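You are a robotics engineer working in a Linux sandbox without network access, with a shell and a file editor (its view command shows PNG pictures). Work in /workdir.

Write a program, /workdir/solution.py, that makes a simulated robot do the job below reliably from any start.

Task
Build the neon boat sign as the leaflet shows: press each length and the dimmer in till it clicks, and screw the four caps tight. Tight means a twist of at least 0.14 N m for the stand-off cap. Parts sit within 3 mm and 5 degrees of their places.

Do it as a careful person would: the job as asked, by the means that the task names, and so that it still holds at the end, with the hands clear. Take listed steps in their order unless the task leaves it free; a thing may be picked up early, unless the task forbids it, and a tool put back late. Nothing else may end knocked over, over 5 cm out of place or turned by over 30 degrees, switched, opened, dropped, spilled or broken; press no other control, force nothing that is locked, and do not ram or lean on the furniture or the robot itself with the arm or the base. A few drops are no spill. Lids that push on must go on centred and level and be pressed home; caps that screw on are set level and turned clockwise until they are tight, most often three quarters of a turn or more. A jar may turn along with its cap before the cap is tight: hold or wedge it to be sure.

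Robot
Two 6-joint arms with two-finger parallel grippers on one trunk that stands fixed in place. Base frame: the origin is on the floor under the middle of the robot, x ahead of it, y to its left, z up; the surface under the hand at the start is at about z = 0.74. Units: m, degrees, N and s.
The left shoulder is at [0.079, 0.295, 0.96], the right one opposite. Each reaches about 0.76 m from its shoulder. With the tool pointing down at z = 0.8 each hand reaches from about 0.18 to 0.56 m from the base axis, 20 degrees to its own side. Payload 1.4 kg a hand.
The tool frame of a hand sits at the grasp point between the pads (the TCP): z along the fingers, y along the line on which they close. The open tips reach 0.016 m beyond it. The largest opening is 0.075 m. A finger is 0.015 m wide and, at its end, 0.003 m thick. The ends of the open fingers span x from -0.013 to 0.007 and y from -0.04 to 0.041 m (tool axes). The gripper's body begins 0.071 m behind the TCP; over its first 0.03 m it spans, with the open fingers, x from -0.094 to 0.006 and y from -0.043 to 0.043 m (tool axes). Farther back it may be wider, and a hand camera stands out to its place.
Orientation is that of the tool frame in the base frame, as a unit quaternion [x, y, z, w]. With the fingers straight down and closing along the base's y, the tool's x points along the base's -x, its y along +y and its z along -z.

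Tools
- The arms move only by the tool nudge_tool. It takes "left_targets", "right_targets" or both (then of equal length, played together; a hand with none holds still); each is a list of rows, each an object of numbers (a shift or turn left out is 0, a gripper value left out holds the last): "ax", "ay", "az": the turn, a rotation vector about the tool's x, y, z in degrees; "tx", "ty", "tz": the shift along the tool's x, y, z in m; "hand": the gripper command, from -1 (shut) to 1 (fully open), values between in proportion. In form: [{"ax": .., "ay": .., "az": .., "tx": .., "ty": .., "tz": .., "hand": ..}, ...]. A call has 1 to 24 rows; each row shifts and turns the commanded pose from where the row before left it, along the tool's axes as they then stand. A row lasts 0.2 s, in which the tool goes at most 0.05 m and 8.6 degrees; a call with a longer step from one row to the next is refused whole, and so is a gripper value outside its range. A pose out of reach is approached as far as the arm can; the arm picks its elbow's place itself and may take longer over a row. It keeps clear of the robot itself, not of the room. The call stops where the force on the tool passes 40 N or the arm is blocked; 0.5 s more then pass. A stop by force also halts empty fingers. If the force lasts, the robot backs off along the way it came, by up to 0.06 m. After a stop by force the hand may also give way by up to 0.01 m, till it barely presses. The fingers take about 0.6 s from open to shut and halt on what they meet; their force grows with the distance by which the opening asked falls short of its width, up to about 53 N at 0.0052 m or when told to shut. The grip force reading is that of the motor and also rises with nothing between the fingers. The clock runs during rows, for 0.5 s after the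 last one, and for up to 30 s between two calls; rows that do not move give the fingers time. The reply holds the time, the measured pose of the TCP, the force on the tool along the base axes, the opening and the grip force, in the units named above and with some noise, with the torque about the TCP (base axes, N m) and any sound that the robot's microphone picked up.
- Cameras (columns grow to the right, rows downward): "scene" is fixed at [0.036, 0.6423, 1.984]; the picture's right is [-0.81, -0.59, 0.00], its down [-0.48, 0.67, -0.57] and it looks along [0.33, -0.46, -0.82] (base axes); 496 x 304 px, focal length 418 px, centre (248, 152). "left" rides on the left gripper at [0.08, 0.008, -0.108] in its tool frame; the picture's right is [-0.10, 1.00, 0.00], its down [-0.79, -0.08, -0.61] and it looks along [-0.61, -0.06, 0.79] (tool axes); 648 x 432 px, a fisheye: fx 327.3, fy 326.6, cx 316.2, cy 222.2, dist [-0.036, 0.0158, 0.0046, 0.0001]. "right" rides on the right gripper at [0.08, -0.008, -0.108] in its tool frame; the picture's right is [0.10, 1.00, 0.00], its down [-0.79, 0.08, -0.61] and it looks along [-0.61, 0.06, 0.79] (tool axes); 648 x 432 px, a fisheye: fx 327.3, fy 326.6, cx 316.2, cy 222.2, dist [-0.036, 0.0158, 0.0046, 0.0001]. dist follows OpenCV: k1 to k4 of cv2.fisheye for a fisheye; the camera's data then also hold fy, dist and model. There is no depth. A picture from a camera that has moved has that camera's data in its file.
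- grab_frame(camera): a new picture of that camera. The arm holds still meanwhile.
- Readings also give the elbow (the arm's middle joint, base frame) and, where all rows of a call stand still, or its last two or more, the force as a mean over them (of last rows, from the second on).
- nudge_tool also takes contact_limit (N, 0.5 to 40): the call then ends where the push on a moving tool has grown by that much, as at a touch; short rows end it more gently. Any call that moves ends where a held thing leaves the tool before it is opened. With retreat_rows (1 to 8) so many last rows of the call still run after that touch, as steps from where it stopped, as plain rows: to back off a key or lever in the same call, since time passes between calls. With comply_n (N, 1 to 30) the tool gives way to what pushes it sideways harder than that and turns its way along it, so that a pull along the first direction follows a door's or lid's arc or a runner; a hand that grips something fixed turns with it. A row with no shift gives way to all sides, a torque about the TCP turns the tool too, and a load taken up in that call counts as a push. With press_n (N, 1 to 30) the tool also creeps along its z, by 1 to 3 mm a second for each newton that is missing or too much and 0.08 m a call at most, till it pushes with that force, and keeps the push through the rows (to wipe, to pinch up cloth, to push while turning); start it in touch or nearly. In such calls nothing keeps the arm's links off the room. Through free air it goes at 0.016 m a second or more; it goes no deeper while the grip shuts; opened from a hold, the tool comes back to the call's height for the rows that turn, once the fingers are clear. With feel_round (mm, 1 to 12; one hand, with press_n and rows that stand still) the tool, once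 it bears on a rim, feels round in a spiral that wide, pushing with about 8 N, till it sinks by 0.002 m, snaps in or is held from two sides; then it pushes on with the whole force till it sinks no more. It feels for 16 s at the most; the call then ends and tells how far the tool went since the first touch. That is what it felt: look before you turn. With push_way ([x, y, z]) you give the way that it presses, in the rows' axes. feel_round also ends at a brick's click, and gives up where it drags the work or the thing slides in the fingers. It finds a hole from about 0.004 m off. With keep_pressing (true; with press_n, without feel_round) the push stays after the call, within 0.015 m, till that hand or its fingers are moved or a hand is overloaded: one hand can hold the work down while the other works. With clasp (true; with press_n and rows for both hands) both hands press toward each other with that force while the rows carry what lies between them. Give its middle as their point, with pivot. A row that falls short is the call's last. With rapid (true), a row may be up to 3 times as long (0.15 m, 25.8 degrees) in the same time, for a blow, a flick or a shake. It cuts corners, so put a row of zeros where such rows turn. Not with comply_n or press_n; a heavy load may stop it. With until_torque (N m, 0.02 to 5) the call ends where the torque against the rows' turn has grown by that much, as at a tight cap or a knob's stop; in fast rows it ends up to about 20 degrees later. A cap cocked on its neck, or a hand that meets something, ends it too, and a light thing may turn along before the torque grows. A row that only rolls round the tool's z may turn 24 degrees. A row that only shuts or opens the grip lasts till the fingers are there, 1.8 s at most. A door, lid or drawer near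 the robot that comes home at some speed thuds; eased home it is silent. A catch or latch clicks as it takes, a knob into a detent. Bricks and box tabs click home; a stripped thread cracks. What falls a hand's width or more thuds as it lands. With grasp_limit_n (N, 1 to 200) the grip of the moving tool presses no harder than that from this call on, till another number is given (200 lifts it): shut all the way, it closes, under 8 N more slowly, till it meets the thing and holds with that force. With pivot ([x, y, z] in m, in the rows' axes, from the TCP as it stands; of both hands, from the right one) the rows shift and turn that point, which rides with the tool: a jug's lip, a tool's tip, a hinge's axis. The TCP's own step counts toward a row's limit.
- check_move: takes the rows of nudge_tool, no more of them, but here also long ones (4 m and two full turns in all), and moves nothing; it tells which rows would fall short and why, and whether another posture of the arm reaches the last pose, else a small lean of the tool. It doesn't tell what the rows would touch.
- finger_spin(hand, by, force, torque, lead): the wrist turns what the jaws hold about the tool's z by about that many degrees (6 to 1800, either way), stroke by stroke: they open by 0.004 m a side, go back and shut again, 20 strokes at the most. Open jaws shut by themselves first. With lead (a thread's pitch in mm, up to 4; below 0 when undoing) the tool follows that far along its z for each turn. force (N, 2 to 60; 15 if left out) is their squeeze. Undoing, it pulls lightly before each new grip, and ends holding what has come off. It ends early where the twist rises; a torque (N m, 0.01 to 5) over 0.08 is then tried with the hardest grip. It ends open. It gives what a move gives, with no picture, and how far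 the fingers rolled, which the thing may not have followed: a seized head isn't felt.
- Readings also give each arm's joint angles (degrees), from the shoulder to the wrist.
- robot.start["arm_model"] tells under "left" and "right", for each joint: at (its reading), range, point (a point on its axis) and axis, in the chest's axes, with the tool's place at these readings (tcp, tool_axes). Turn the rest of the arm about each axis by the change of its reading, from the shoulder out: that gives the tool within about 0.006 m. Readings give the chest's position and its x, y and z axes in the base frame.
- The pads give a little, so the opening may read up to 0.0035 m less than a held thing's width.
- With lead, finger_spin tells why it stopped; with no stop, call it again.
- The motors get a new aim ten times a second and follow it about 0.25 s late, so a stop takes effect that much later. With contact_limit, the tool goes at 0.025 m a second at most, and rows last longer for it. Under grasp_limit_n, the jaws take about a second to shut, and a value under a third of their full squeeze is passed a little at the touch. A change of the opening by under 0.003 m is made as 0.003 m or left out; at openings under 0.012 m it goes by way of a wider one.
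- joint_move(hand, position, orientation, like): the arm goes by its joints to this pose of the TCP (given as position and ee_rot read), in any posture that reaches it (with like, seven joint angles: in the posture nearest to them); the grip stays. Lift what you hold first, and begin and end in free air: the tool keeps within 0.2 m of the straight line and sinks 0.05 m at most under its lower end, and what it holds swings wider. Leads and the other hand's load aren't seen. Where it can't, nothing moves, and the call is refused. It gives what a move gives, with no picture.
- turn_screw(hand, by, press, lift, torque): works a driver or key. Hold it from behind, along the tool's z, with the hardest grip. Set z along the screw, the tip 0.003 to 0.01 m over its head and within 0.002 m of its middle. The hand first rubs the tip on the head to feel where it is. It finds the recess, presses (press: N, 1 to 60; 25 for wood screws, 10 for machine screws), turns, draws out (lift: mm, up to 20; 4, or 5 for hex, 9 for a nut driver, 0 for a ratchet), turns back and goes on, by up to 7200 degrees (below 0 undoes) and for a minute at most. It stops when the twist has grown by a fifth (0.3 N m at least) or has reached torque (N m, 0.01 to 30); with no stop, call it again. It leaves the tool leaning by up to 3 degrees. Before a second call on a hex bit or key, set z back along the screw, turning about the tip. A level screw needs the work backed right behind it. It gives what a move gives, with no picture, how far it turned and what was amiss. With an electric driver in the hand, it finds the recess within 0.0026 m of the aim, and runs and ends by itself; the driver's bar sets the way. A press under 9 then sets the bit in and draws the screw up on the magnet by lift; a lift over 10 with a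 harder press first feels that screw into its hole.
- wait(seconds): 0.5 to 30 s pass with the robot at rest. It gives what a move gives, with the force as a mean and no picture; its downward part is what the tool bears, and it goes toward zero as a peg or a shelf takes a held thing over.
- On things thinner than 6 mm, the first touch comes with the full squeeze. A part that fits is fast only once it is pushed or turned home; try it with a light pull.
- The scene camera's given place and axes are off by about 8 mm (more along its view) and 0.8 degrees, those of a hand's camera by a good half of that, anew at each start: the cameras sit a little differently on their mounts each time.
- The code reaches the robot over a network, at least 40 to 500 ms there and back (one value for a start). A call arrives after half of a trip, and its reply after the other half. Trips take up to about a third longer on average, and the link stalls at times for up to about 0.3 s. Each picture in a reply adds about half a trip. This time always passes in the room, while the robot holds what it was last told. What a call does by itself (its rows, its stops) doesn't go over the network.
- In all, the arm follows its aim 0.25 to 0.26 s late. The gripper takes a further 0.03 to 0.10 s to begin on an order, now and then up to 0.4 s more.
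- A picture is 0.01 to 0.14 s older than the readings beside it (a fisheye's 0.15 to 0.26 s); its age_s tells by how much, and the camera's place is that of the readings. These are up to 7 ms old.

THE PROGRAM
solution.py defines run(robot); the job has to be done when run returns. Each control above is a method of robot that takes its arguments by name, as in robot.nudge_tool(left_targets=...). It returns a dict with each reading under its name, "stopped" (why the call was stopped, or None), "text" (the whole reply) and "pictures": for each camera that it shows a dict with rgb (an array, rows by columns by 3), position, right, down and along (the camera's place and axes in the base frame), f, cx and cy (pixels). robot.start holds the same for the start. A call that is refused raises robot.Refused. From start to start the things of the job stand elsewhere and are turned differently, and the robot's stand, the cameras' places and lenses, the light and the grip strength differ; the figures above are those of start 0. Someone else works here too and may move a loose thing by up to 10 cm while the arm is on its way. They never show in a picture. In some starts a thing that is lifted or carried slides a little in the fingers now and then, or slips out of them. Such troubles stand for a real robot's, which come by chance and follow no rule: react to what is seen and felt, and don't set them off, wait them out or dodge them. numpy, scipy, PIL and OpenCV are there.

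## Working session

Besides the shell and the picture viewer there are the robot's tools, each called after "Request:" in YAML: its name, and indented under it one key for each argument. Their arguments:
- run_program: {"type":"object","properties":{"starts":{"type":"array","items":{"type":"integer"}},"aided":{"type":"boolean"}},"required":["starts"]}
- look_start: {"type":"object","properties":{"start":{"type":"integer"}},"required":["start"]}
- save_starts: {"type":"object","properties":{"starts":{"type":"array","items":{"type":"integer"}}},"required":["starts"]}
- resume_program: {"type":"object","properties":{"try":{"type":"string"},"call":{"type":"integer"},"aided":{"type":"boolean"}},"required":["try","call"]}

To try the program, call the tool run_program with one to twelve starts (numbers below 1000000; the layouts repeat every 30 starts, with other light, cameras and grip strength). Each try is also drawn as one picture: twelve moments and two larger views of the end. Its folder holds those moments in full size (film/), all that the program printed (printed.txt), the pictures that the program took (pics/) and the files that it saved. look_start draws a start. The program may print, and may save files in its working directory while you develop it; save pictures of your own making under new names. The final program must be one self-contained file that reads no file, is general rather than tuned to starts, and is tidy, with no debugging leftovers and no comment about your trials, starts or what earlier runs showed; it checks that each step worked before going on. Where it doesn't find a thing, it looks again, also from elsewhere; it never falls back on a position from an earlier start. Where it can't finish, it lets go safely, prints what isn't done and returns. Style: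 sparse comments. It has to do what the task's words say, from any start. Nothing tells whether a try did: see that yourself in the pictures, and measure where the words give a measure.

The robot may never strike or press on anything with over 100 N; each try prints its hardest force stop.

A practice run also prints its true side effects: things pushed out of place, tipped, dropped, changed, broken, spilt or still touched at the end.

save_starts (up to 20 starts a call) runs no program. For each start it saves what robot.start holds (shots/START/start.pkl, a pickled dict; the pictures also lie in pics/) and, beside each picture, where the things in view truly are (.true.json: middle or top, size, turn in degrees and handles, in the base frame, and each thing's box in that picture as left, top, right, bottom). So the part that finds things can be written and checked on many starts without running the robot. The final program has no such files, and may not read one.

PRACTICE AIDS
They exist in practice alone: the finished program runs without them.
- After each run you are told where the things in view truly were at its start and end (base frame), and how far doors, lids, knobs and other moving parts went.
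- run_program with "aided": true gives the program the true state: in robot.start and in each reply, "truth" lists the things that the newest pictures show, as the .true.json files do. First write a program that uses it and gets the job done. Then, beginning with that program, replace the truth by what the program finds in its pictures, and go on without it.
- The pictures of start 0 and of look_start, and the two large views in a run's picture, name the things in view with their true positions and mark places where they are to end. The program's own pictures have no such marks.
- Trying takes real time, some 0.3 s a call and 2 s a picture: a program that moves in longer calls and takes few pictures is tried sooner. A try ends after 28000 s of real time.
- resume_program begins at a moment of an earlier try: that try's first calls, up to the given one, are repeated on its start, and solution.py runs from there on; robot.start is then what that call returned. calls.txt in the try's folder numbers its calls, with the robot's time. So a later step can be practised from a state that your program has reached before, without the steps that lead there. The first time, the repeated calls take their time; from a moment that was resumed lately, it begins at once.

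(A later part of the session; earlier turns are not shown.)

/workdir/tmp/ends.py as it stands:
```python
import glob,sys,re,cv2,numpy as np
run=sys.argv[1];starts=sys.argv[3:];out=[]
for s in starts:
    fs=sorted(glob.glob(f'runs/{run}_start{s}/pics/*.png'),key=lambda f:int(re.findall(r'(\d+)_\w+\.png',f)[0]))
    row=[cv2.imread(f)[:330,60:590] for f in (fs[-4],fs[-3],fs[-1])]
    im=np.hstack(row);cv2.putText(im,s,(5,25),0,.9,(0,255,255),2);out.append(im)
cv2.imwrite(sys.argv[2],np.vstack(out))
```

Request:
run_program:
  starts: [131,112,113,114,115,116,117,118,119,120,121,122]
  aided: false

```text
start 131: the program ran to its end; ended at 2248 s after 1370 calls; force stops 0; side effects: none; picture: runs/037_start131/film.png
truly, at the start (base frame, m): sign backboard middle [0.532, 0.013, 0.758], turned -93.0 degrees; neon wave middle [0.337, -0.063, 0.748], turned 98.0 degrees; neon wave middle [0.414, -0.366, 0.748], turned -168.0 degrees; neon hull middle [0.344, 0.318, 0.748], turned -72.0 degrees; neon deck line middle [0.595, 0.47, 0.746], turned -99.0 degrees; neon mast middle [0.391, 0.546, 0.746], turned 47.0 degrees; neon pennant middle [0.509, 0.419, 0.746], turned -112.0 degrees; neon mainsail middle [0.689, 0.314, 0.748], turned -60.0 degrees; neon jib middle [0.538, 0.315, 0.748], turned 92.0 degrees; neon sun middle [0.641, -0.235, 0.748], turned -173.0 degrees; neon horizon middle [0.361, -0.261, 0.746], turned -156.0 degrees; long neon gleam middle [0.338, 0.095, 0.746], turned -84.0 degrees; short neon gleam middle [0.449, 0.444, 0.746], turned -31.0 degrees; neon gull middle [0.55, -0.456, 0.748], turned 79.0 degrees; neon gull middle [0.6, -0.38, 0.748], turned -117.0 degrees; dimmer middle [0.433, 0.31, 0.75], turned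 -174.0 degrees
truly, at the end (base frame, m): sign backboard middle [0.524, 0.008, 0.758], turned -96.0 degrees; neon wave middle [0.424, 0.088, 0.776], turned 85.0 degrees; neon wave middle [0.41, -0.051, 0.776], turned -95.0 degrees; neon hull middle [0.47, 0.074, 0.776], turned -96.0 degrees; neon deck line middle [0.489, 0.072, 0.776], turned 84.0 degrees; neon mast middle [0.578, 0.063, 0.776], turned -96.0 degrees; neon pennant middle [0.639, 0.022, 0.776], turned -95.0 degrees; neon mainsail middle [0.56, 0.008, 0.776], turned -95.0 degrees; neon jib middle [0.566, 0.118, 0.776], turned -96.0 degrees; neon sun middle [0.532, -0.101, 0.776], turned -95.0 degrees; neon horizon middle [0.492, -0.097, 0.776], turned -96.0 degrees; long neon gleam middle [0.464, -0.095, 0.776], turned -95.0 degrees; short neon gleam middle [0.436, -0.092, 0.776], turned -96.0 degrees; neon gull middle [0.619, -0.053, 0.776], turned -95.0 degrees; neon gull middle [0.588, -0.111, 0.776], turned -95.0 degrees; dimmer middle [0.596, 0.152, 0.779], turned -96.0 degrees
Setback: the deck line rests on another side than expected
Setback: the short gleam rests on another side than expected
Setback: the short gleam rests on another side than expected
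Setback: the cap may not sit on its stud
The sign is built.

start 112: the program ran to its end; ended at 2510 s after 1357 calls; force stops 0; side effects: none; picture: runs/037_start112/film.png
truly, at the start (base frame, m): sign backboard middle [0.514, -0.169, 0.758], turned -91.0 degrees; neon wave middle [0.328, -0.461, 0.748], turned -101.0 degrees; neon wave middle [0.607, -0.603, 0.748], turned -81.0 degrees; neon hull middle [0.394, 0.185, 0.748], turned -100.0 degrees; neon deck line middle [0.46, 0.113, 0.748], turned -83.0 degrees; neon mast middle [0.462, 0.332, 0.746], turned -173.0 degrees; neon pennant middle [0.739, 0.147, 0.746], turned -131.0 degrees; neon mainsail middle [0.544, 0.122, 0.748], turned -90.0 degrees; neon jib middle [0.649, 0.333, 0.748], turned 179.0 degrees; neon sun middle [0.451, -0.454, 0.748], turned -120.0 degrees; neon horizon middle [0.686, -0.481, 0.746], turned -5.0 degrees; long neon gleam middle [0.657, 0.156, 0.746], turned 4.0 degrees; short neon gleam middle [0.401, 0.325, 0.746], turned 74.0 degrees; neon gull middle [0.421, -0.712, 0.748], turned -137.0 degrees; neon gull middle [0.402, -0.555, 0.748], turned 2.0 degrees; dimmer middle [0.555, 0.263, 0.75], turned 32.0 degrees
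truly, at the end (base frame, m): sign backboard middle [0.51, -0.167, 0.758], turned -90.0 degrees; neon wave middle [0.402, -0.097, 0.776], turned 90.0 degrees; neon wave middle [0.402, -0.237, 0.776], turned -90.0 degrees; neon hull middle [0.45, -0.107, 0.776], turned -90.0 degrees; neon deck line middle [0.469, -0.107, 0.776], turned -90.0 degrees; neon mast middle [0.558, -0.107, 0.776], turned 90.0 degrees; neon pennant middle [0.623, -0.142, 0.776], turned -90.0 degrees; neon mainsail middle [0.546, -0.164, 0.776], turned -90.0 degrees; neon jib middle [0.541, -0.053, 0.776], turned -90.0 degrees; neon sun middle [0.528, -0.275, 0.776], turned -90.0 degrees; neon horizon middle [0.488, -0.275, 0.776], turned 90.0 degrees; long neon gleam middle [0.46, -0.275, 0.776], turned -90.0 degrees; short neon gleam middle [0.432, -0.275, 0.776], turned 91.0 degrees; neon gull middle [0.61, -0.219, 0.776], turned -91.0 degrees; neon gull middle [0.584, -0.279, 0.776], turned -90.0 degrees; dimmer middle [0.568, -0.017, 0.779], turned 89.0 degrees
Setback: the wave does not go into its place
Setback: the deck line has moved
Setback: the deck line does not lie where it was seen
Setback: a pose is out of reach
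The sign is built.

start 113: the program ran to its end; ended at 1891 s after 1008 calls; force stops 0; side effects: none; picture: runs/037_start113/film.png
truly, at the start (base frame, m): sign backboard middle [0.396, -0.002, 0.758], turned -91.0 degrees; neon wave middle [0.216, -0.169, 0.748], turned -93.0 degrees; neon wave middle [0.311, -0.291, 0.748], turned -88.0 degrees; neon hull middle [0.299, 0.319, 0.748], turned -88.0 degrees; neon deck line middle [0.348, 0.293, 0.748], turned -90.0 degrees; neon mast middle [0.529, 0.4, 0.746], turned -3.0 degrees; neon pennant middle [0.236, 0.258, 0.746], turned -175.0 degrees; neon mainsail middle [0.442, 0.299, 0.748], turned -95.0 degrees; neon jib middle [0.241, 0.501, 0.748], turned -12.0 degrees; neon sun middle [0.257, -0.536, 0.748], turned 62.0 degrees; neon horizon middle [0.545, -0.332, 0.746], turned -39.0 degrees; long neon gleam middle [0.45, 0.419, 0.746], turned -63.0 degrees; short neon gleam middle [0.552, 0.527, 0.746], turned 19.0 degrees; neon gull middle [0.216, -0.409, 0.748], turned 159.0 degrees; neon gull middle [0.42, -0.296, 0.748], turned 33.0 degrees; dimmer middle [0.232, 0.392, 0.75], turned -167.0 degrees
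truly, at the end (base frame, m): sign backboard middle [0.394, -0.004, 0.758], turned -92.0 degrees; neon wave middle [0.288, 0.069, 0.776], turned -91.0 degrees; neon wave middle [0.284, -0.071, 0.776], turned 88.0 degrees; neon hull middle [0.336, 0.058, 0.776], turned -92.0 degrees; neon deck line middle [0.355, 0.057, 0.776], turned -92.0 degrees; neon mast middle [0.444, 0.054, 0.776], turned 88.0 degrees; neon pennant middle [0.508, 0.017, 0.776], turned 89.0 degrees; neon mainsail middle [0.43, -0.003, 0.776], turned -92.0 degrees; neon jib middle [0.428, 0.108, 0.776], turned -92.0 degrees; neon sun middle [0.409, -0.113, 0.776], turned -92.0 degrees; neon horizon middle [0.369, -0.112, 0.776], turned 88.0 degrees; long neon gleam middle [0.341, -0.111, 0.776], turned -92.0 degrees; short neon gleam middle [0.313, -0.11, 0.776], turned -92.0 degrees; neon gull middle [0.493, -0.059, 0.776], turned -92.0 degrees; neon gull middle [0.465, -0.119, 0.776], turned -92.0 degrees; dimmer middle [0.457, 0.144, 0.779], turned 88.0 degrees
Setback: the mainsail does not click
The sign is built.

start 114: the program ran to its end; ended at 1912 s after 1135 calls; force stops 1, the hardest at 40 N; side effects: none; picture: runs/037_start114/film.png
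truly, at the start (base frame, m): sign backboard middle [0.415, -0.131, 0.758], turned -88.0 degrees; neon wave middle [0.384, -0.623, 0.748], turned 27.0 degrees; neon wave middle [0.23, -0.187, 0.748], turned 84.0 degrees; neon hull middle [0.288, 0.168, 0.748], turned -78.0 degrees; neon deck line middle [0.586, 0.401, 0.746], turned 59.0 degrees; neon mast middle [0.357, 0.17, 0.746], turned -176.0 degrees; neon pennant middle [0.36, 0.425, 0.746], turned 71.0 degrees; neon mainsail middle [0.446, 0.134, 0.748], turned -80.0 degrees; neon jib middle [0.586, 0.26, 0.748], turned 176.0 degrees; neon sun middle [0.442, -0.495, 0.748], turned 155.0 degrees; neon horizon middle [0.454, -0.379, 0.746], turned 22.0 degrees; long neon gleam middle [0.574, 0.172, 0.746], turned -23.0 degrees; short neon gleam middle [0.29, 0.325, 0.746], turned 38.0 degrees; neon gull middle [0.64, -0.406, 0.748], turned 66.0 degrees; neon gull middle [0.2, -0.49, 0.748], turned -99.0 degrees; dimmer middle [0.385, 0.311, 0.75], turned -89.0 degrees
truly, at the end (base frame, m): sign backboard middle [0.414, -0.133, 0.758], turned -89.0 degrees; neon wave middle [0.305, -0.066, 0.776], turned -89.0 degrees; neon wave middle [0.308, -0.206, 0.776], turned -88.0 degrees; neon hull middle [0.353, -0.075, 0.776], turned -89.0 degrees; neon deck line middle [0.372, -0.074, 0.776], turned -89.0 degrees; neon mast middle [0.461, -0.072, 0.776], turned -89.0 degrees; neon pennant middle [0.527, -0.105, 0.776], turned 91.0 degrees; neon mainsail middle [0.45, -0.129, 0.776], turned -88.0 degrees; neon jib middle [0.442, -0.019, 0.776], turned -89.0 degrees; neon sun middle [0.435, -0.241, 0.776], turned -88.0 degrees; neon horizon middle [0.395, -0.242, 0.776], turned 91.0 degrees; long neon gleam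 middle [0.367, -0.242, 0.776], turned -88.0 degrees; short neon gleam middle [0.339, -0.243, 0.776], turned -88.0 degrees; neon gull middle [0.492, -0.243, 0.776], turned -89.0 degrees; neon gull middle [0.516, -0.183, 0.776], turned -88.0 degrees; dimmer middle [0.469, 0.018, 0.779], turned -88.0 degrees
Setback: the mast rests on another side than expected
Setback: the mast rests on another side than expected
Setback: stopped in row 2 (left hand): the force on the tool passed its limit at 40 N (the readings are from after the stop); the commanded pose is now the measured one
Setback: stopped in row 6 (right hand): the held thing left the tool; the commanded pose is now the measured one
The sign is built.

start 115: the program ran to its end; ended at 2223 s after 1234 calls; force stops 0; side effects: none; picture: runs/037_start115/film.png
truly, at the start (base frame, m): sign backboard middle [0.445, 0.0, 0.758], turned -90.0 degrees; neon wave middle [0.28, -0.123, 0.748], turned -91.0 degrees; neon wave middle [0.341, -0.276, 0.748], turned -95.0 degrees; neon hull middle [0.283, 0.336, 0.748], turned -86.0 degrees; neon deck line middle [0.419, 0.271, 0.748], turned -78.0 degrees; neon mast middle [0.46, 0.349, 0.748], turned 0.0 degrees; neon pennant middle [0.439, 0.519, 0.746], turned 139.0 degrees; neon mainsail middle [0.528, 0.52, 0.748], turned 10.0 degrees; neon jib middle [0.536, 0.367, 0.748], turned 179.0 degrees; neon sun middle [0.467, -0.254, 0.748], turned -91.0 degrees; neon horizon middle [0.483, -0.466, 0.746], turned -72.0 degrees; long neon gleam middle [0.385, 0.44, 0.746], turned 116.0 degrees; short neon gleam middle [0.473, 0.234, 0.746], turned 113.0 degrees; neon gull middle [0.392, -0.459, 0.748], turned 0.0 degrees; neon gull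 middle [0.465, -0.36, 0.748], turned 11.0 degrees; dimmer middle [0.624, 0.309, 0.75], turned 29.0 degrees
truly, at the end (base frame, m): sign backboard middle [0.443, 0.001, 0.758], turned -89.0 degrees; neon wave middle [0.335, 0.07, 0.776], turned -89.0 degrees; neon wave middle [0.336, -0.07, 0.776], turned 90.0 degrees; neon hull middle [0.383, 0.06, 0.776], turned -90.0 degrees; neon deck line middle [0.402, 0.06, 0.776], turned -89.0 degrees; neon mast middle [0.491, 0.061, 0.776], turned -89.0 degrees; neon pennant middle [0.556, 0.027, 0.776], turned 91.0 degrees; neon mainsail middle [0.479, 0.004, 0.776], turned -89.0 degrees; neon jib middle [0.473, 0.114, 0.776], turned -90.0 degrees; neon sun middle [0.462, -0.107, 0.776], turned -90.0 degrees; neon horizon middle [0.422, -0.107, 0.776], turned 91.0 degrees; long neon gleam middle [0.394, -0.108, 0.776], turned 91.0 degrees; short neon gleam middle [0.366, -0.108, 0.776], turned 91.0 degrees; neon gull middle [0.544, -0.05, 0.776], turned -89.0 degrees; neon gull middle [0.519, -0.111, 0.776], turned -90.0 degrees; dimmer middle [0.5, 0.151, 0.779], turned -89.0 degrees
Setback: the mainsail does not lie where it was seen
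Setback: the dimmer does not go into its place
Setback: a pose is out of reach
Setback: a pose is out of reach
The sign is built.

start 116: the program ran to its end; ended at 2183 s after 1269 calls; force stops 0; side effects: none; picture: runs/037_start116/film.png
truly, at the start (base frame, m): sign backboard middle [0.495, -0.1, 0.758], turned -90.0 degrees; neon wave middle [0.513, -0.385, 0.748], turned -106.0 degrees; neon wave middle [0.323, -0.132, 0.748], turned -88.0 degrees; neon hull middle [0.356, 0.184, 0.748], turned -91.0 degrees; neon deck line middle [0.545, 0.432, 0.746], turned 90.0 degrees; neon mast middle [0.451, 0.207, 0.746], turned 169.0 degrees; neon pennant middle [0.324, 0.023, 0.746], turned 16.0 degrees; neon mainsail middle [0.55, 0.14, 0.748], turned -98.0 degrees; neon jib middle [0.547, 0.266, 0.748], turned 115.0 degrees; neon sun middle [0.407, -0.364, 0.748], turned 93.0 degrees; neon horizon middle [0.68, -0.401, 0.746], turned 47.0 degrees; long neon gleam middle [0.713, 0.261, 0.746], turned 85.0 degrees; short neon gleam middle [0.421, 0.362, 0.746], turned 166.0 degrees; neon gull middle [0.356, -0.47, 0.748], turned -51.0 degrees; neon gull middle [0.368, -0.58, 0.748], turned -170.0 degrees; dimmer middle [0.661, 0.05, 0.75], turned -4.0 degrees
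truly, at the end (base frame, m): sign backboard middle [0.494, -0.1, 0.758], turned -90.0 degrees; neon wave middle [0.386, -0.03, 0.776], turned 90.0 degrees; neon wave middle [0.385, -0.17, 0.776], turned 90.0 degrees; neon hull middle [0.434, -0.04, 0.776], turned -90.0 degrees; neon deck line middle [0.453, -0.04, 0.776], turned -91.0 degrees; neon mast middle [0.542, -0.04, 0.776], turned 89.0 degrees; neon pennant middle [0.607, -0.075, 0.776], turned -91.0 degrees; neon mainsail middle [0.529, -0.097, 0.776], turned -90.0 degrees; neon jib middle [0.525, 0.013, 0.776], turned -91.0 degrees; neon sun middle [0.512, -0.208, 0.776], turned -91.0 degrees; neon horizon middle [0.471, -0.208, 0.776], turned 90.0 degrees; long neon gleam middle [0.443, -0.208, 0.776], turned -90.0 degrees; short neon gleam middle [0.415, -0.208, 0.776], turned -90.0 degrees; neon gull middle [0.568, -0.212, 0.776], turned -91.0 degrees; neon gull middle [0.594, -0.152, 0.776], turned -90.0 degrees; dimmer middle [0.552, 0.05, 0.779], turned -91.0 degrees
Setback: the dimmer does not go into its place
Setback: a pose is out of reach
The sign is built.

start 117: the program ran to its end; ended at 2496 s after 1234 calls; force stops 0; side effects: none; picture: runs/037_start117/film.png
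truly, at the start (base frame, m): sign backboard middle [0.436, -0.118, 0.758], turned -94.0 degrees; neon wave middle [0.231, -0.318, 0.748], turned -74.0 degrees; neon wave middle [0.353, -0.65, 0.748], turned 64.0 degrees; neon hull middle [0.24, 0.182, 0.748], turned -85.0 degrees; neon deck line middle [0.327, 0.325, 0.746], turned 48.0 degrees; neon mast middle [0.363, 0.188, 0.748], turned 15.0 degrees; neon pennant middle [0.365, 0.412, 0.746], turned -167.0 degrees; neon mainsail middle [0.501, 0.161, 0.748], turned -91.0 degrees; neon jib middle [0.478, 0.267, 0.748], turned -91.0 degrees; neon sun middle [0.352, -0.361, 0.748], turned -18.0 degrees; neon horizon middle [0.309, -0.482, 0.746], turned 137.0 degrees; long neon gleam middle [0.619, 0.304, 0.746], turned -62.0 degrees; short neon gleam middle [0.427, 0.328, 0.746], turned 9.0 degrees; neon gull middle [0.451, -0.447, 0.748], turned -27.0 degrees; neon gull middle [0.618, -0.577, 0.748], turned 120.0 degrees; dimmer middle [0.552, 0.391, 0.75], turned -59.0 degrees
truly, at the end (base frame, m): sign backboard middle [0.433, -0.12, 0.758], turned -95.0 degrees; neon wave middle [0.331, -0.041, 0.776], turned 85.0 degrees; neon wave middle [0.319, -0.18, 0.776], turned 84.0 degrees; neon hull middle [0.378, -0.055, 0.776], turned -95.0 degrees; neon deck line middle [0.397, -0.057, 0.776], turned -95.0 degrees; neon mast middle [0.486, -0.065, 0.776], turned -95.0 degrees; neon pennant middle [0.547, -0.105, 0.776], turned -93.0 degrees; neon mainsail middle [0.469, -0.121, 0.776], turned -95.0 degrees; neon jib middle [0.473, -0.01, 0.776], turned -96.0 degrees; neon sun middle [0.441, -0.23, 0.776], turned -95.0 degrees; neon horizon middle [0.401, -0.226, 0.776], turned -95.0 degrees; long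 neon gleam middle [0.373, -0.223, 0.776], turned -95.0 degrees; short neon gleam middle [0.345, -0.221, 0.776], turned -95.0 degrees; neon gull middle [0.497, -0.238, 0.776], turned -94.0 degrees; neon gull middle [0.528, -0.181, 0.776], turned -95.0 degrees; dimmer middle [0.504, 0.024, 0.779], turned -94.0 degrees
Setback: the fingers do not get round the cap
Setback: the fingers do not get round the cap
Setback: the fingers do not get round the cap
The sign is built.

start 118: the program ran to its end; ended at 3675 s after 1825 calls; force stops 0; side effects: none; picture: runs/037_start118/film.png
truly, at the start (base frame, m): sign backboard middle [0.376, -0.019, 0.758], turned 99.0 degrees; neon wave middle [0.293, -0.5, 0.748], turned -98.0 degrees; neon wave middle [0.576, -0.328, 0.748], turned 77.0 degrees; neon hull middle [0.499, 0.511, 0.748], turned -16.0 degrees; neon deck line middle [0.368, 0.299, 0.746], turned 93.0 degrees; neon mast middle [0.219, 0.314, 0.746], turned 0.0 degrees; neon pennant middle [0.29, 0.276, 0.746], turned -65.0 degrees; neon mainsail middle [0.479, 0.26, 0.748], turned -80.0 degrees; neon jib middle [0.475, 0.384, 0.748], turned -17.0 degrees; neon sun middle [0.263, -0.26, 0.748], turned -3.0 degrees; neon horizon middle [0.572, -0.168, 0.746], turned 86.0 degrees; long neon gleam middle [0.252, 0.531, 0.746], turned 58.0 degrees; short neon gleam middle [0.354, 0.214, 0.746], turned -26.0 degrees; neon gull middle [0.357, -0.323, 0.748], turned 91.0 degrees; neon gull middle [0.226, -0.49, 0.748], turned -165.0 degrees; dimmer middle [0.29, 0.42, 0.75], turned -167.0 degrees
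truly, at the end (base frame, m): sign backboard middle [0.375, -0.019, 0.758], turned 98.0 degrees; neon wave middle [0.492, -0.073, 0.776], turned -82.0 degrees; neon wave middle [0.472, 0.066, 0.776], turned -82.0 degrees; neon hull middle [0.443, -0.07, 0.776], turned 99.0 degrees; neon sun middle [0.341, 0.086, 0.776], turned 99.0 degrees; neon horizon middle [0.381, 0.091, 0.776], turned 98.0 degrees; long neon gleam middle [0.409, 0.095, 0.776], turned -82.0 degrees; neon gull middle [0.268, 0.018, 0.776], turned 99.0 degrees; neon gull middle [0.285, 0.081, 0.776], turned 98.0 degrees; dimmer middle [0.339, -0.176, 0.779], turned 99.0 degrees; stand-off cap middle [0.414, -0.207, 0.752], turned -55.0 degrees; stand-off cap middle [0.284, -0.194, 0.775], turned -171.0 degrees
Setback: the wave cannot be seated from this grip
Setback: the wave does not click
Setback: the wave does not click
Setback: the wave does not click
Setback: the jib has moved
Setback: the jib does not lie where it was seen
Setback: the fingers do not get round the horizon
Setback: the short gleam cannot be seated from this grip
Setback: the dimmer does not go into its place
Setback: stopped in row 4 (right hand): the held thing left the tool; the commanded pose is now the measured one
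Setback: the fingers do not get round the cap
Setback: the cap does not lie where it was seen
Setback: the cap does not lie where it was seen
Not done: cap

start 119: the program ran to its end; ended at 2586 s after 1382 calls; force stops 1, the hardest at 40 N; side effects: none; picture: runs/037_start119/film.png
truly, at the start (base frame, m): sign backboard middle [0.475, -0.005, 0.758], turned -91.0 degrees; neon wave middle [0.29, -0.177, 0.748], turned -81.0 degrees; neon wave middle [0.364, -0.267, 0.748], turned -70.0 degrees; neon hull middle [0.345, 0.346, 0.748], turned -92.0 degrees; neon deck line middle [0.283, 0.151, 0.746], turned 121.0 degrees; neon mast middle [0.43, 0.499, 0.746], turned 28.0 degrees; neon pennant middle [0.277, 0.404, 0.746], turned -66.0 degrees; neon mainsail middle [0.685, 0.295, 0.748], turned -3.0 degrees; neon jib middle [0.55, 0.303, 0.748], turned 68.0 degrees; neon sun middle [0.46, -0.268, 0.748], turned -86.0 degrees; neon horizon middle [0.282, -0.452, 0.746], turned 67.0 degrees; long neon gleam middle [0.341, 0.535, 0.746], turned 32.0 degrees; short neon gleam middle [0.468, 0.389, 0.746], turned -19.0 degrees; neon gull middle [0.57, -0.271, 0.748], turned -118.0 degrees; neon gull middle [0.565, -0.371, 0.748], turned -90.0 degrees; dimmer middle [0.507, 0.469, 0.75], turned -31.0 degrees
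truly, at the end (base frame, m): sign backboard middle [0.469, -0.001, 0.758], turned -89.0 degrees; neon wave middle [0.36, 0.068, 0.776], turned 91.0 degrees; neon wave middle [0.362, -0.072, 0.776], turned 91.0 degrees; neon hull middle [0.408, 0.058, 0.776], turned -89.0 degrees; neon deck line middle [0.427, 0.059, 0.776], turned 91.0 degrees; neon mast middle [0.516, 0.059, 0.776], turned -89.0 degrees; neon pennant middle [0.582, 0.025, 0.776], turned -90.0 degrees; neon mainsail middle [0.504, 0.002, 0.776], turned -89.0 degrees; neon jib middle [0.498, 0.113, 0.776], turned -90.0 degrees; neon sun middle [0.488, -0.109, 0.776], turned -89.0 degrees; neon horizon middle [0.448, -0.109, 0.776], turned 91.0 degrees; long neon gleam middle [0.42, -0.11, 0.776], turned -90.0 degrees; short neon gleam middle [0.392, -0.11, 0.776], turned -90.0 degrees; neon gull middle [0.545, -0.112, 0.776], turned -88.0 degrees; neon gull middle [0.57, -0.052, 0.776], turned -90.0 degrees; dimmer middle [0.525, 0.15, 0.779], turned -88.0 degrees
Setback: the pennant rests on another side than expected
Setback: the horizon rests on another side than expected
Setback: stopped in row 5 (left hand): the force on the tool passed its limit at 40 N (the readings are from after the stop); the commanded pose is now the measured one
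Setback: the cap does not go onto its stud
Setback: the fingers do not get round the cap
Setback: the fingers do not get round the cap
Setback: the cap has moved
The sign is built.

start 120: the program ran to its end; ended at 3007 s after 1951 calls; force stops 0; side effects: none; picture: runs/037_start120/film.png
truly, at the start (base frame, m): sign backboard middle [0.495, -0.05, 0.758], turned -90.0 degrees; neon wave middle [0.399, -0.376, 0.748], turned -92.0 degrees; neon wave middle [0.662, -0.372, 0.748], turned 89.0 degrees; neon hull middle [0.308, 0.091, 0.748], turned -84.0 degrees; neon deck line middle [0.458, 0.213, 0.746], turned -102.0 degrees; neon mast middle [0.41, 0.268, 0.748], turned 5.0 degrees; neon pennant middle [0.743, 0.376, 0.746], turned 158.0 degrees; neon mainsail middle [0.554, 0.204, 0.748], turned -88.0 degrees; neon jib middle [0.534, 0.327, 0.748], turned -88.0 degrees; neon sun middle [0.605, -0.577, 0.748], turned 45.0 degrees; neon horizon middle [0.397, -0.584, 0.746], turned 77.0 degrees; long neon gleam middle [0.649, 0.191, 0.746], turned 115.0 degrees; short neon gleam middle [0.553, 0.428, 0.746], turned 7.0 degrees; neon gull middle [0.455, -0.283, 0.748], turned -98.0 degrees; neon gull middle [0.517, -0.362, 0.748], turned 102.0 degrees; dimmer middle [0.337, 0.258, 0.75], turned 63.0 degrees
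truly, at the end (base frame, m): sign backboard middle [0.486, -0.046, 0.758], turned -88.0 degrees; neon wave middle [0.376, 0.019, 0.776], turned 92.0 degrees; neon wave middle [0.381, -0.12, 0.776], turned -89.0 degrees; neon hull middle [0.424, 0.011, 0.776], turned -88.0 degrees; neon deck line middle [0.443, 0.012, 0.776], turned -88.0 degrees; neon mast middle [0.532, 0.015, 0.776], turned 92.0 degrees; neon pennant middle [0.598, -0.017, 0.776], turned 92.0 degrees; neon mainsail middle [0.522, -0.042, 0.776], turned -88.0 degrees; neon jib middle [0.513, 0.068, 0.776], turned -88.0 degrees; neon sun middle [0.509, -0.154, 0.776], turned -88.0 degrees; neon horizon middle [0.468, -0.155, 0.776], turned -88.0 degrees; long neon gleam middle [0.44, -0.156, 0.776], turned 91.0 degrees; short neon gleam middle [0.412, -0.157, 0.776], turned -88.0 degrees; neon gull middle [0.565, -0.155, 0.776], turned -87.0 degrees; neon gull middle [0.589, -0.095, 0.776], turned -88.0 degrees; dimmer middle [0.539, 0.106, 0.779], turned 91.0 degrees
Setback: the deck line rests on another side than expected
Setback: the jib has moved
Setback: the jib does not lie where it was seen
Setback: the mainsail does not click
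Setback: the mainsail does not click
Setback: the mainsail does not click
Setback: the horizon rests on another side than expected
Setback: the long gleam does not go into its place
Setback: a pose is out of reach
Setback: the cap does not go onto its stud
Setback: the cap does not go onto its stud
Setback: the fingers do not get round the cap
Setback: the fingers do not get round the cap
Setback: the fingers do not get round the cap
Setback: the fingers do not get round the cap
Setback: the fingers do not get round the cap
Setback: the fingers do not get round the cap
Setback: the fingers do not get round the cap
Setback: the fingers do not get round the cap
Setback: the cap may not sit on its stud
The sign is built.

start 121: the program ran to its end; ended at 3105 s after 1832 calls; force stops 0; side effects: none; picture: runs/037_start121/film.png
truly, at the start (base frame, m): sign backboard middle [0.394, -0.17, 0.758], turned -174.0 degrees; neon wave middle [0.321, -0.596, 0.748], turned -126.0 degrees; neon wave middle [0.275, -0.461, 0.748], turned -33.0 degrees; neon hull middle [0.205, 0.146, 0.748], turned 87.0 degrees; neon deck line middle [0.542, 0.329, 0.746], turned 39.0 degrees; neon mast middle [0.267, 0.07, 0.746], turned 177.0 degrees; neon pennant middle [0.216, 0.325, 0.746], turned 75.0 degrees; neon mainsail middle [0.438, 0.08, 0.748], turned -20.0 degrees; neon jib middle [0.336, 0.048, 0.748], turned -177.0 degrees; neon sun middle [0.588, -0.513, 0.748], turned 171.0 degrees; neon horizon middle [0.461, -0.373, 0.746], turned 6.0 degrees; long neon gleam middle [0.521, 0.226, 0.746], turned 28.0 degrees; short neon gleam middle [0.287, 0.259, 0.746], turned 71.0 degrees; neon gull middle [0.47, -0.526, 0.748], turned 179.0 degrees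; neon gull middle [0.483, -0.664, 0.748], turned 107.0 degrees; dimmer middle [0.524, 0.055, 0.75], turned -4.0 degrees
truly, at the end (base frame, m): sign backboard middle [0.387, -0.149, 0.758], turned -178.0 degrees; neon wave middle [0.453, -0.039, 0.776], turned 2.0 degrees; neon wave middle [0.313, -0.044, 0.776], turned -178.0 degrees; neon hull middle [0.444, -0.087, 0.776], turned -178.0 degrees; neon deck line middle [0.445, -0.106, 0.776], turned 2.0 degrees; neon mast middle [0.448, -0.195, 0.776], turned 2.0 degrees; neon pennant middle [0.416, -0.261, 0.776], turned 2.0 degrees; neon mainsail middle [0.391, -0.185, 0.776], turned -178.0 degrees; neon jib middle [0.501, -0.176, 0.776], turned -178.0 degrees; neon sun middle [0.28, -0.172, 0.776], turned -178.0 degrees; neon horizon middle [0.278, -0.131, 0.776], turned 2.0 degrees; long neon gleam middle [0.277, -0.103, 0.776], turned -178.0 degrees; short neon gleam middle [0.276, -0.075, 0.776], turned 4.0 degrees; neon gull middle [0.339, -0.252, 0.776], turned -178.0 degrees; neon gull middle [0.278, -0.228, 0.776], turned -177.0 degrees; dimmer middle [0.539, -0.201, 0.779], turned 3.0 degrees
Setback: the wave has moved
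Setback: the wave does not lie where it was seen
Setback: the horizon does not click
Setback: the horizon does not click
Setback: the horizon does not click
Setback: the horizon does not click
Setback: the horizon does not click
Setback: the horizon does not lie in its place
Setback: stopped in row 6 (left hand): the held thing left the tool; the commanded pose is now the measured one
Setback: a pose is out of reach
Setback: the long gleam does not click
Setback: the long gleam does not click
Setback: the long gleam does not click
Setback: the long gleam does not click
Setback: the long gleam does not click
Setback: the long gleam does not lie in its place
Setback: the board is not where it was
Setback: the short gleam does not click
Setback: the short gleam does not click
Setback: the short gleam does not click
Setback: the short gleam does not click
Setback: the short gleam does not click
Setback: the short gleam does not lie in its place
Setback: the wave does not click
Setback: the wave does not click
Setback: the wave does not click
Setback: the wave does not click
Setback: the fingers do not get round the wave
Setback: the wave does not lie in its place
Setback: the short gleam does not click
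Setback: the short gleam does not click
Setback: the short gleam does not click
Setback: the short gleam does not click
Setback: the short gleam does not click
Setback: the short gleam does not lie in its place
Setback: the fingers have missed the short gleam
Not done: long gleam

start 122: the program ran to its end; ended at 1795 s after 1075 calls; force stops 0; side effects: none; picture: runs/037_start122/film.png
truly, at the start (base frame, m): sign backboard middle [0.394, -0.061, 0.758], turned -97.0 degrees; neon wave middle [0.265, -0.332, 0.748], turned -85.0 degrees; neon wave middle [0.303, -0.433, 0.748], turned -6.0 degrees; neon hull middle [0.223, 0.265, 0.748], turned -121.0 degrees; neon deck line middle [0.619, 0.309, 0.746], turned 92.0 degrees; neon mast middle [0.319, 0.245, 0.748], turned 5.0 degrees; neon pennant middle [0.345, 0.435, 0.746], turned 99.0 degrees; neon mainsail middle [0.416, 0.206, 0.748], turned -82.0 degrees; neon jib middle [0.427, 0.309, 0.748], turned -97.0 degrees; neon sun middle [0.506, -0.613, 0.748], turned -46.0 degrees; neon horizon middle [0.384, -0.354, 0.746], turned 26.0 degrees; long neon gleam middle [0.513, 0.312, 0.746], turned -78.0 degrees; short neon gleam middle [0.501, 0.416, 0.746], turned 54.0 degrees; neon gull middle [0.385, -0.543, 0.748], turned 1.0 degrees; neon gull middle [0.306, -0.55, 0.748], turned -57.0 degrees; dimmer middle [0.27, 0.451, 0.75], turned -162.0 degrees
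truly, at the end (base frame, m): sign backboard middle [0.392, -0.059, 0.758], turned -97.0 degrees; neon wave middle [0.293, 0.023, 0.776], turned 83.0 degrees; neon wave middle [0.276, -0.116, 0.776], turned 84.0 degrees; neon hull middle [0.339, 0.007, 0.776], turned -97.0 degrees; neon deck line middle [0.358, 0.005, 0.776], turned 83.0 degrees; neon mast middle [0.447, -0.006, 0.776], turned 83.0 degrees; neon pennant middle [0.507, -0.048, 0.776], turned 84.0 degrees; neon mainsail middle [0.428, -0.061, 0.776], turned -97.0 degrees; neon jib middle [0.436, 0.049, 0.776], turned -97.0 degrees; neon sun middle [0.397, -0.169, 0.776], turned -97.0 degrees; neon horizon middle [0.357, -0.164, 0.776], turned 83.0 degrees; long neon gleam middle [0.329, -0.161, 0.776], turned -97.0 degrees; short neon gleam middle [0.301, -0.157, 0.776], turned -97.0 degrees; neon gull middle [0.452, -0.179, 0.776], turned -97.0 degrees; neon gull middle [0.485, -0.123, 0.776], turned -97.0 degrees; dimmer middle [0.467, 0.082, 0.779], turned 82.0 degrees
Setback: the pennant does not lie where it was seen
Setback: the dimmer does not go into its place
The sign is built.
```

```bash
cd /workdir && python3 tmp/ends.py 037 tmp/ends37a.png 131 112 113 114 115 116 && python3 tmp/ends.py 037 tmp/ends37b.png 117 118 119 120 121 122; ls -ld --time-style=full-iso runs/037*; for d in runs/0[12]*_start*; do echo "$(stat -c %y $d | cut -c6-19) $d $(wc -l < $d/calls.txt)"; done | tail -75 | awk '{print $1,$2,$3,$4}' | column -c 200; head -20 runs/037_start121/calls.txt | cut -c1-200
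```

```text
drwxr-xr-x 4 agent agent 4096 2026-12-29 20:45:58.509687885 +0000 runs/037_start112
drwxr-xr-x 4 agent agent 4096 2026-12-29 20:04:44.253799001 +0000 runs/037_start113
drwxr-xr-x 4 agent agent 4096 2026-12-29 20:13:05.997776469 +0000 runs/037_start114
drwxr-xr-x 4 agent agent 4096 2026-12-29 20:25:19.849743512 +0000 runs/037_start115
drwxr-xr-x 4 agent agent 4096 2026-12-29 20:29:08.437733247 +0000 runs/037_start116
drwxr-xr-x 4 agent agent 4096 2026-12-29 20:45:21.941689528 +0000 runs/037_start117
drwxr-xr-x 4 agent agent 4096 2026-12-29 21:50:07.021515053 +0000 runs/037_start118
drwxr-xr-x 4 agent agent 4096 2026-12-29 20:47:55.605682627 +0000 runs/037_start119
drwxr-xr-x 4 agent agent 4096 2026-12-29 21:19:16.205598171 +0000 runs/037_start120
drwxr-xr-x 4 agent agent 4096 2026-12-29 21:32:48.925561673 +0000 runs/037_start121
drwxr-xr-x 4 agent agent 4096 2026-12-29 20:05:50.545796024 +0000 runs/037_start122
drwxr-xr-x 4 agent agent 4096 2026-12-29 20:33:46.253720770 +0000 runs/037_start131
1 0.9 s joint_move
2 3.6 s nudge_tool
3 4.5 s joint_move
4 7.6 s nudge_tool
5 7.7 s grab_frame
6 10.2 s nudge_tool
7 10.2 s grab_frame
8 12.5 s nudge_tool
9 12.6 s grab_frame
10 15.6 s nudge_tool
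11 15.7 s grab_frame
12 18.2 s nudge_tool
13 18.2 s grab_frame
14 20.3 s nudge_tool
15 20.6 s grab_frame
16 24.4 s nudge_tool
17 24.5 s grab_frame
18 27.4 s nudge_tool
19 27.5 s grab_frame
20 29.6 s nudge_toolbash: column: command not found
bash: runs/021_start26/calls.txt: No such file or directory
```

View /workdir/runs/037_start118/film.png

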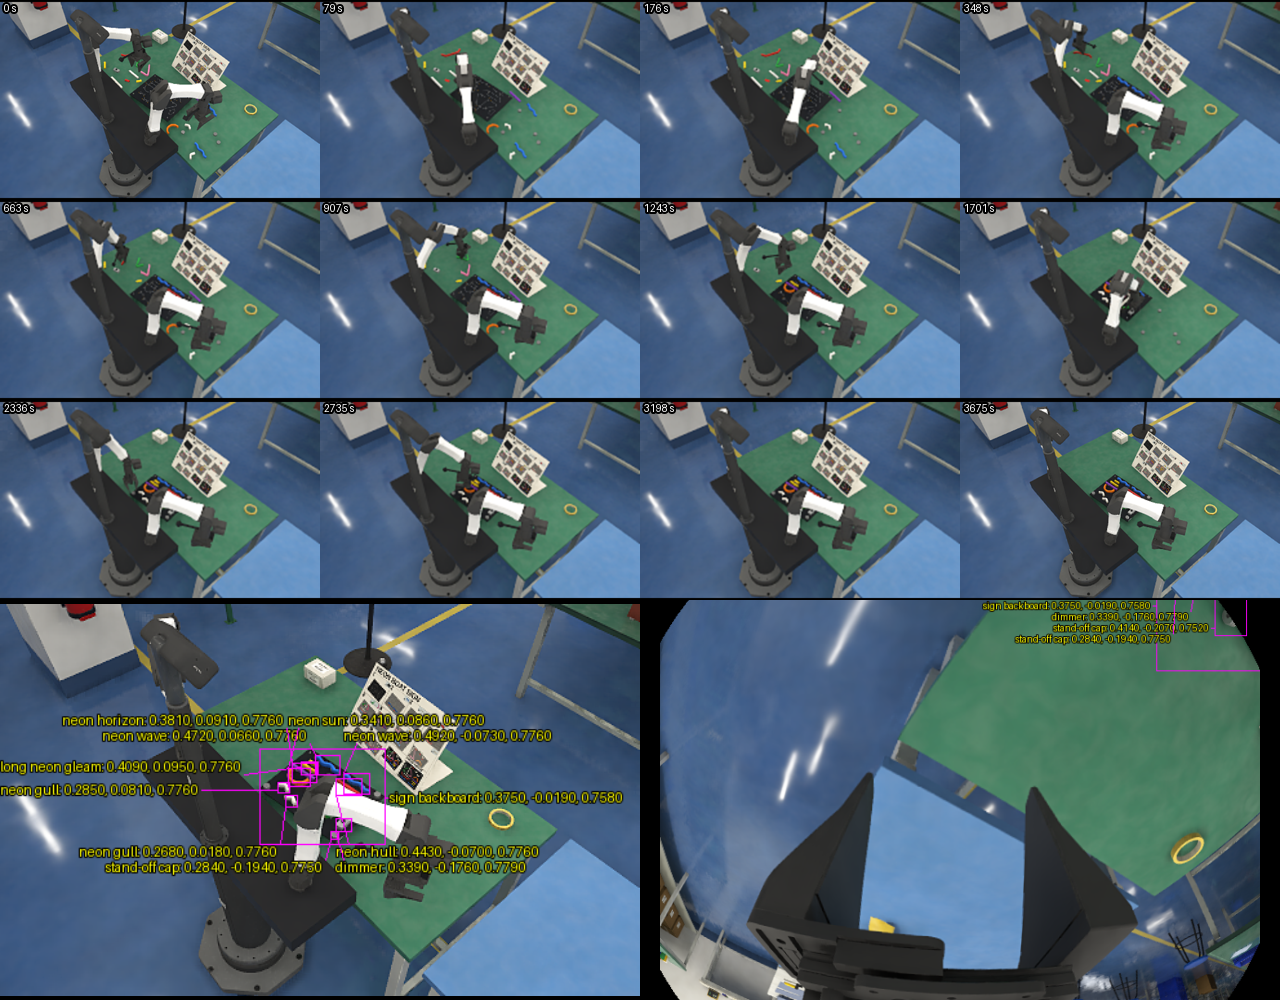

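View /workdir/runs/037_start121/film.png

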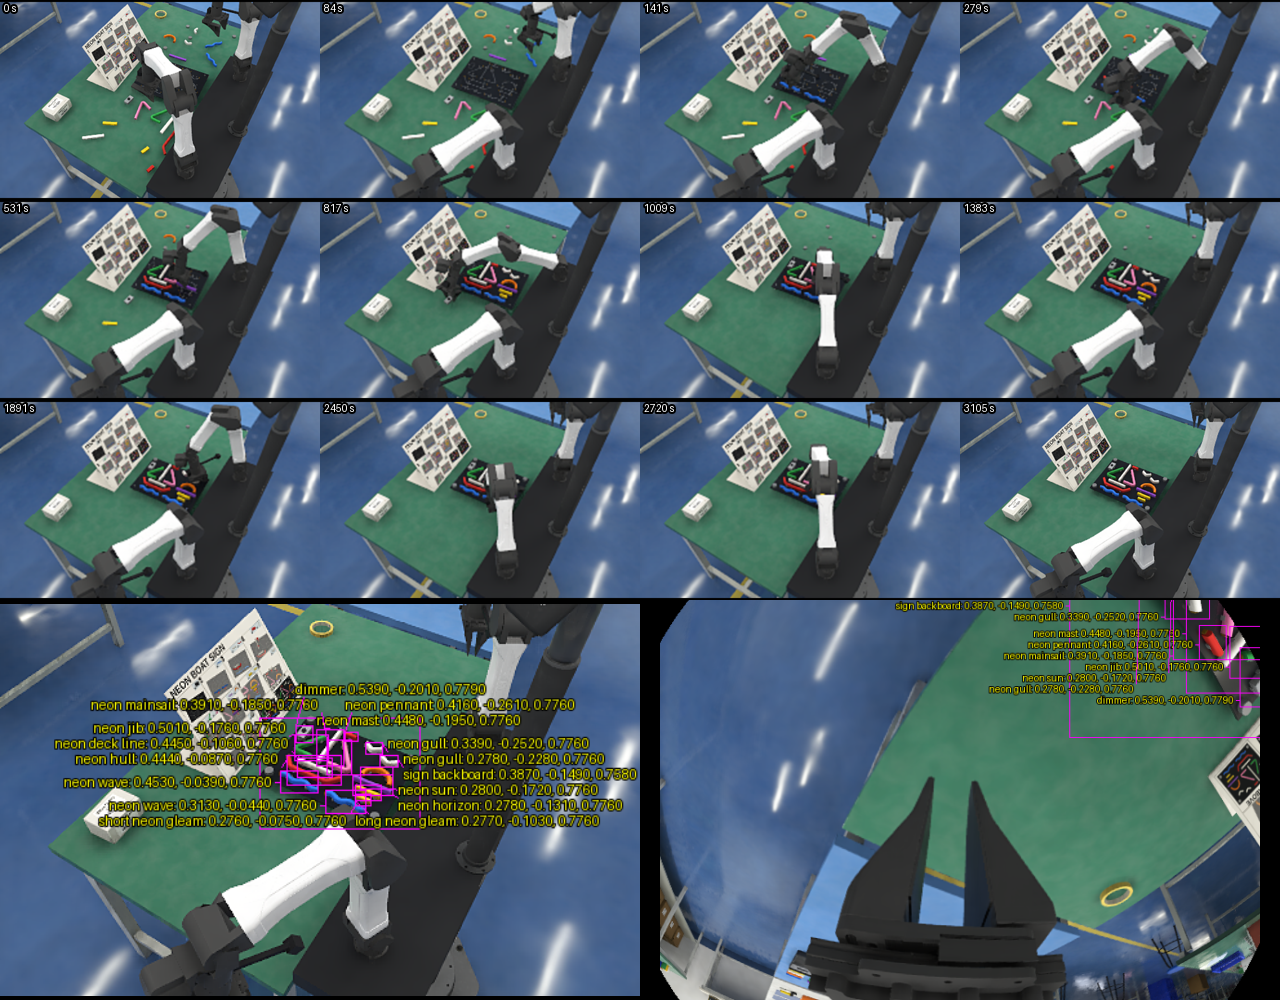

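```bash
cd /workdir && cat tmp/sheet.py | head -30; python3 tmp/sheet.py runs/037_start121 tmp/s121a.png 480 1500 22 7 .30; python3 tmp/sheet.py runs/037_start121 tmp/s121b.png 1500 3105 33 7 .30; grep -n "^def coverage" -A14 src/30_vision.py; grep -n "def clicked" -B12 -A14 src/70_hands.py
```

```text
# usage: sheet.py RUNDIR OUT t0 t1 step [cols scale]  |  numbers
import glob,sys,re,cv2,numpy as np
def listing(d):
    fs=sorted(glob.glob(f'{d}/pics/*.png'),key=lambda f:int(re.findall(r'(\d+)_\w+\.png',f)[0]))
    fs=[f for f in fs if int(re.findall(r'(\d+)_\w+\.png',f)[0])>0]
    calls=[l.split() for l in open(f'{d}/calls.txt')];g=[(int(c[0]),float(c[1])) for c in calls if c[3]=='grab_frame']
    fs=fs[-len(g):]
    return [(f,n,t) for f,(n,t) in zip(fs,g)]
def sheet(items,out,cols=6,scale=.42,crop=None):
    ims=[]
    for f,n,t in items:
        im=cv2.imread(f)
        if crop: im=im[crop[1]:crop[3],crop[0]:crop[2]]
        im=cv2.resize(im,None,fx=scale,fy=scale,interpolation=cv2.INTER_AREA if scale<1 else cv2.INTER_CUBIC)
        cv2.putText(im,'%s c%d %.0fs'%(f.split('/')[-1][:-4].replace('_left','L').replace('_right','R'),n,t),(3,13),0,.45,(0,255,255),1);ims.append(im)
    while len(ims)%cols: ims.append(ims[0]*0)
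    cv2.imwrite(out,np.vstack([np.hstack(ims[i:i+cols]) for i in range(0,len(ims),cols)]))
if __name__=='__main__':
    L=listing(sys.argv[1]);t0,t1,step=float(sys.argv[3]),float(sys.argv[4]),int(sys.argv[5])
    it=[x for x in L if t0<=x[2]<=t1][::step];print(len(L),len(it))
    sheet(it,sys.argv[2],*( [int(sys.argv[6]),float(sys.argv[7])] if sys.argv[6:] else []))
391 7
391 5
471:def coverage(picture, shape, frame):
472-    """Along a part at this pose: how many points the picture shows, and how many of them in the part's colour."""
473-    points = shape.rings[-1] * (0.6, 0.6, 1) if shape.name == 'cap' else shape.line + 0.013 * UP
474-    at = picture.pixels(frame, points[None])
475-    clear = sample(picture.clear, at) > 0.9
476-    return np.array([clear.sum(), (sample(picture.mask(tint(shape)), at)[clear] > 0.5).sum()])
11-    """Both arms at the bench."""
12-
13-    def __init__(self, robot):
14-        self.robot, self.sounds = robot, []
15-        self.arms = {hand: Arm(robot, hand, self.sounds) for hand in SIDE}
16-        self.calibration = Calibration(self.arms)
17-        self.bench = Bench(self.calibration)
18-        self.busy, self.held, self.grasp, self.first_grasp = self.arms['left'], None, None, None
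19-        self.board_in_doubt, self.misses, self.dropped, self.last_seen = False, [], {}, TABLE[:3, 3]
20-        self.random = np.random.default_rng(0)
21-
22-    @property
23:    def clicked(self):
24-        return bool(self.sounds) and self.sounds[-1][0] == 'snap'
25-
26-    def listen_anew(self):
27-        """Forgets what has been heard. A pop before any click means that a part near the hand has come out of its clips."""
28-        seated = [place for place in self.bench.places if place.state == 'seated' and place.shape.name != 'cap']
29-        if seated and self.sounds and self.sounds[0][0] == 'pop':
30-            min(seated, key=lambda p: norm(apply(self.bench.board @ p.seat, p.shape.line) - self.sounds[0][1]).min()).state = 'loose'
31-        self.sounds.clear()
32-
33-    def load(self, tools):
34-        return apply(tools @ inv(self.grasp), self.held.shape.points[::7])
35-
36-    def route(self, arm, goal):
37-        """A joint path that keeps the hand and its load off the things on the table, and off the robot."""
```

View /workdir/tmp/s121a.png

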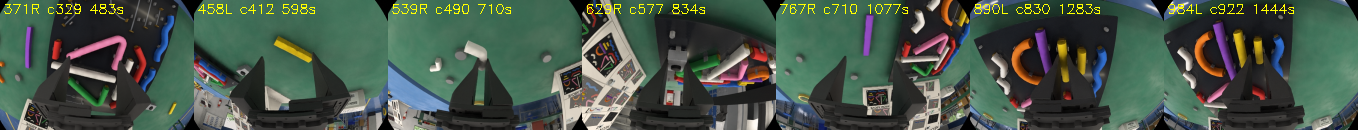

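View /workdir/tmp/s121b.png

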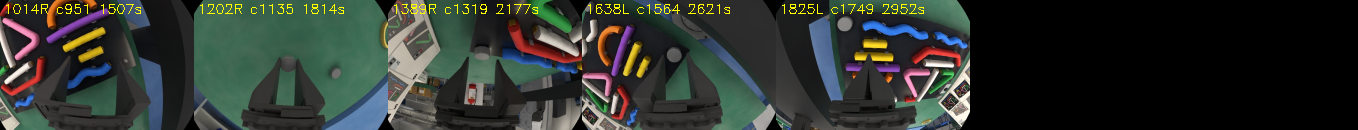

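```bash
cd /workdir && python3 tmp/sheet.py runs/037_start121 tmp/s121a.png 490 700 1 7 .36; python3 tmp/sheet.py runs/037_start121 tmp/s121b.png 830 1130 1 7 .36; grep -H "'pop'\|heard.*pop" runs/0[0-3]*/printed.txt | cut -c1-260 | head -20; grep -rhoi ".\{60\}\bpop\b.\{40\}" runs/*/printed.txt | grep -v "'pop'" | head -5
```

```text
391 40
391 34
```

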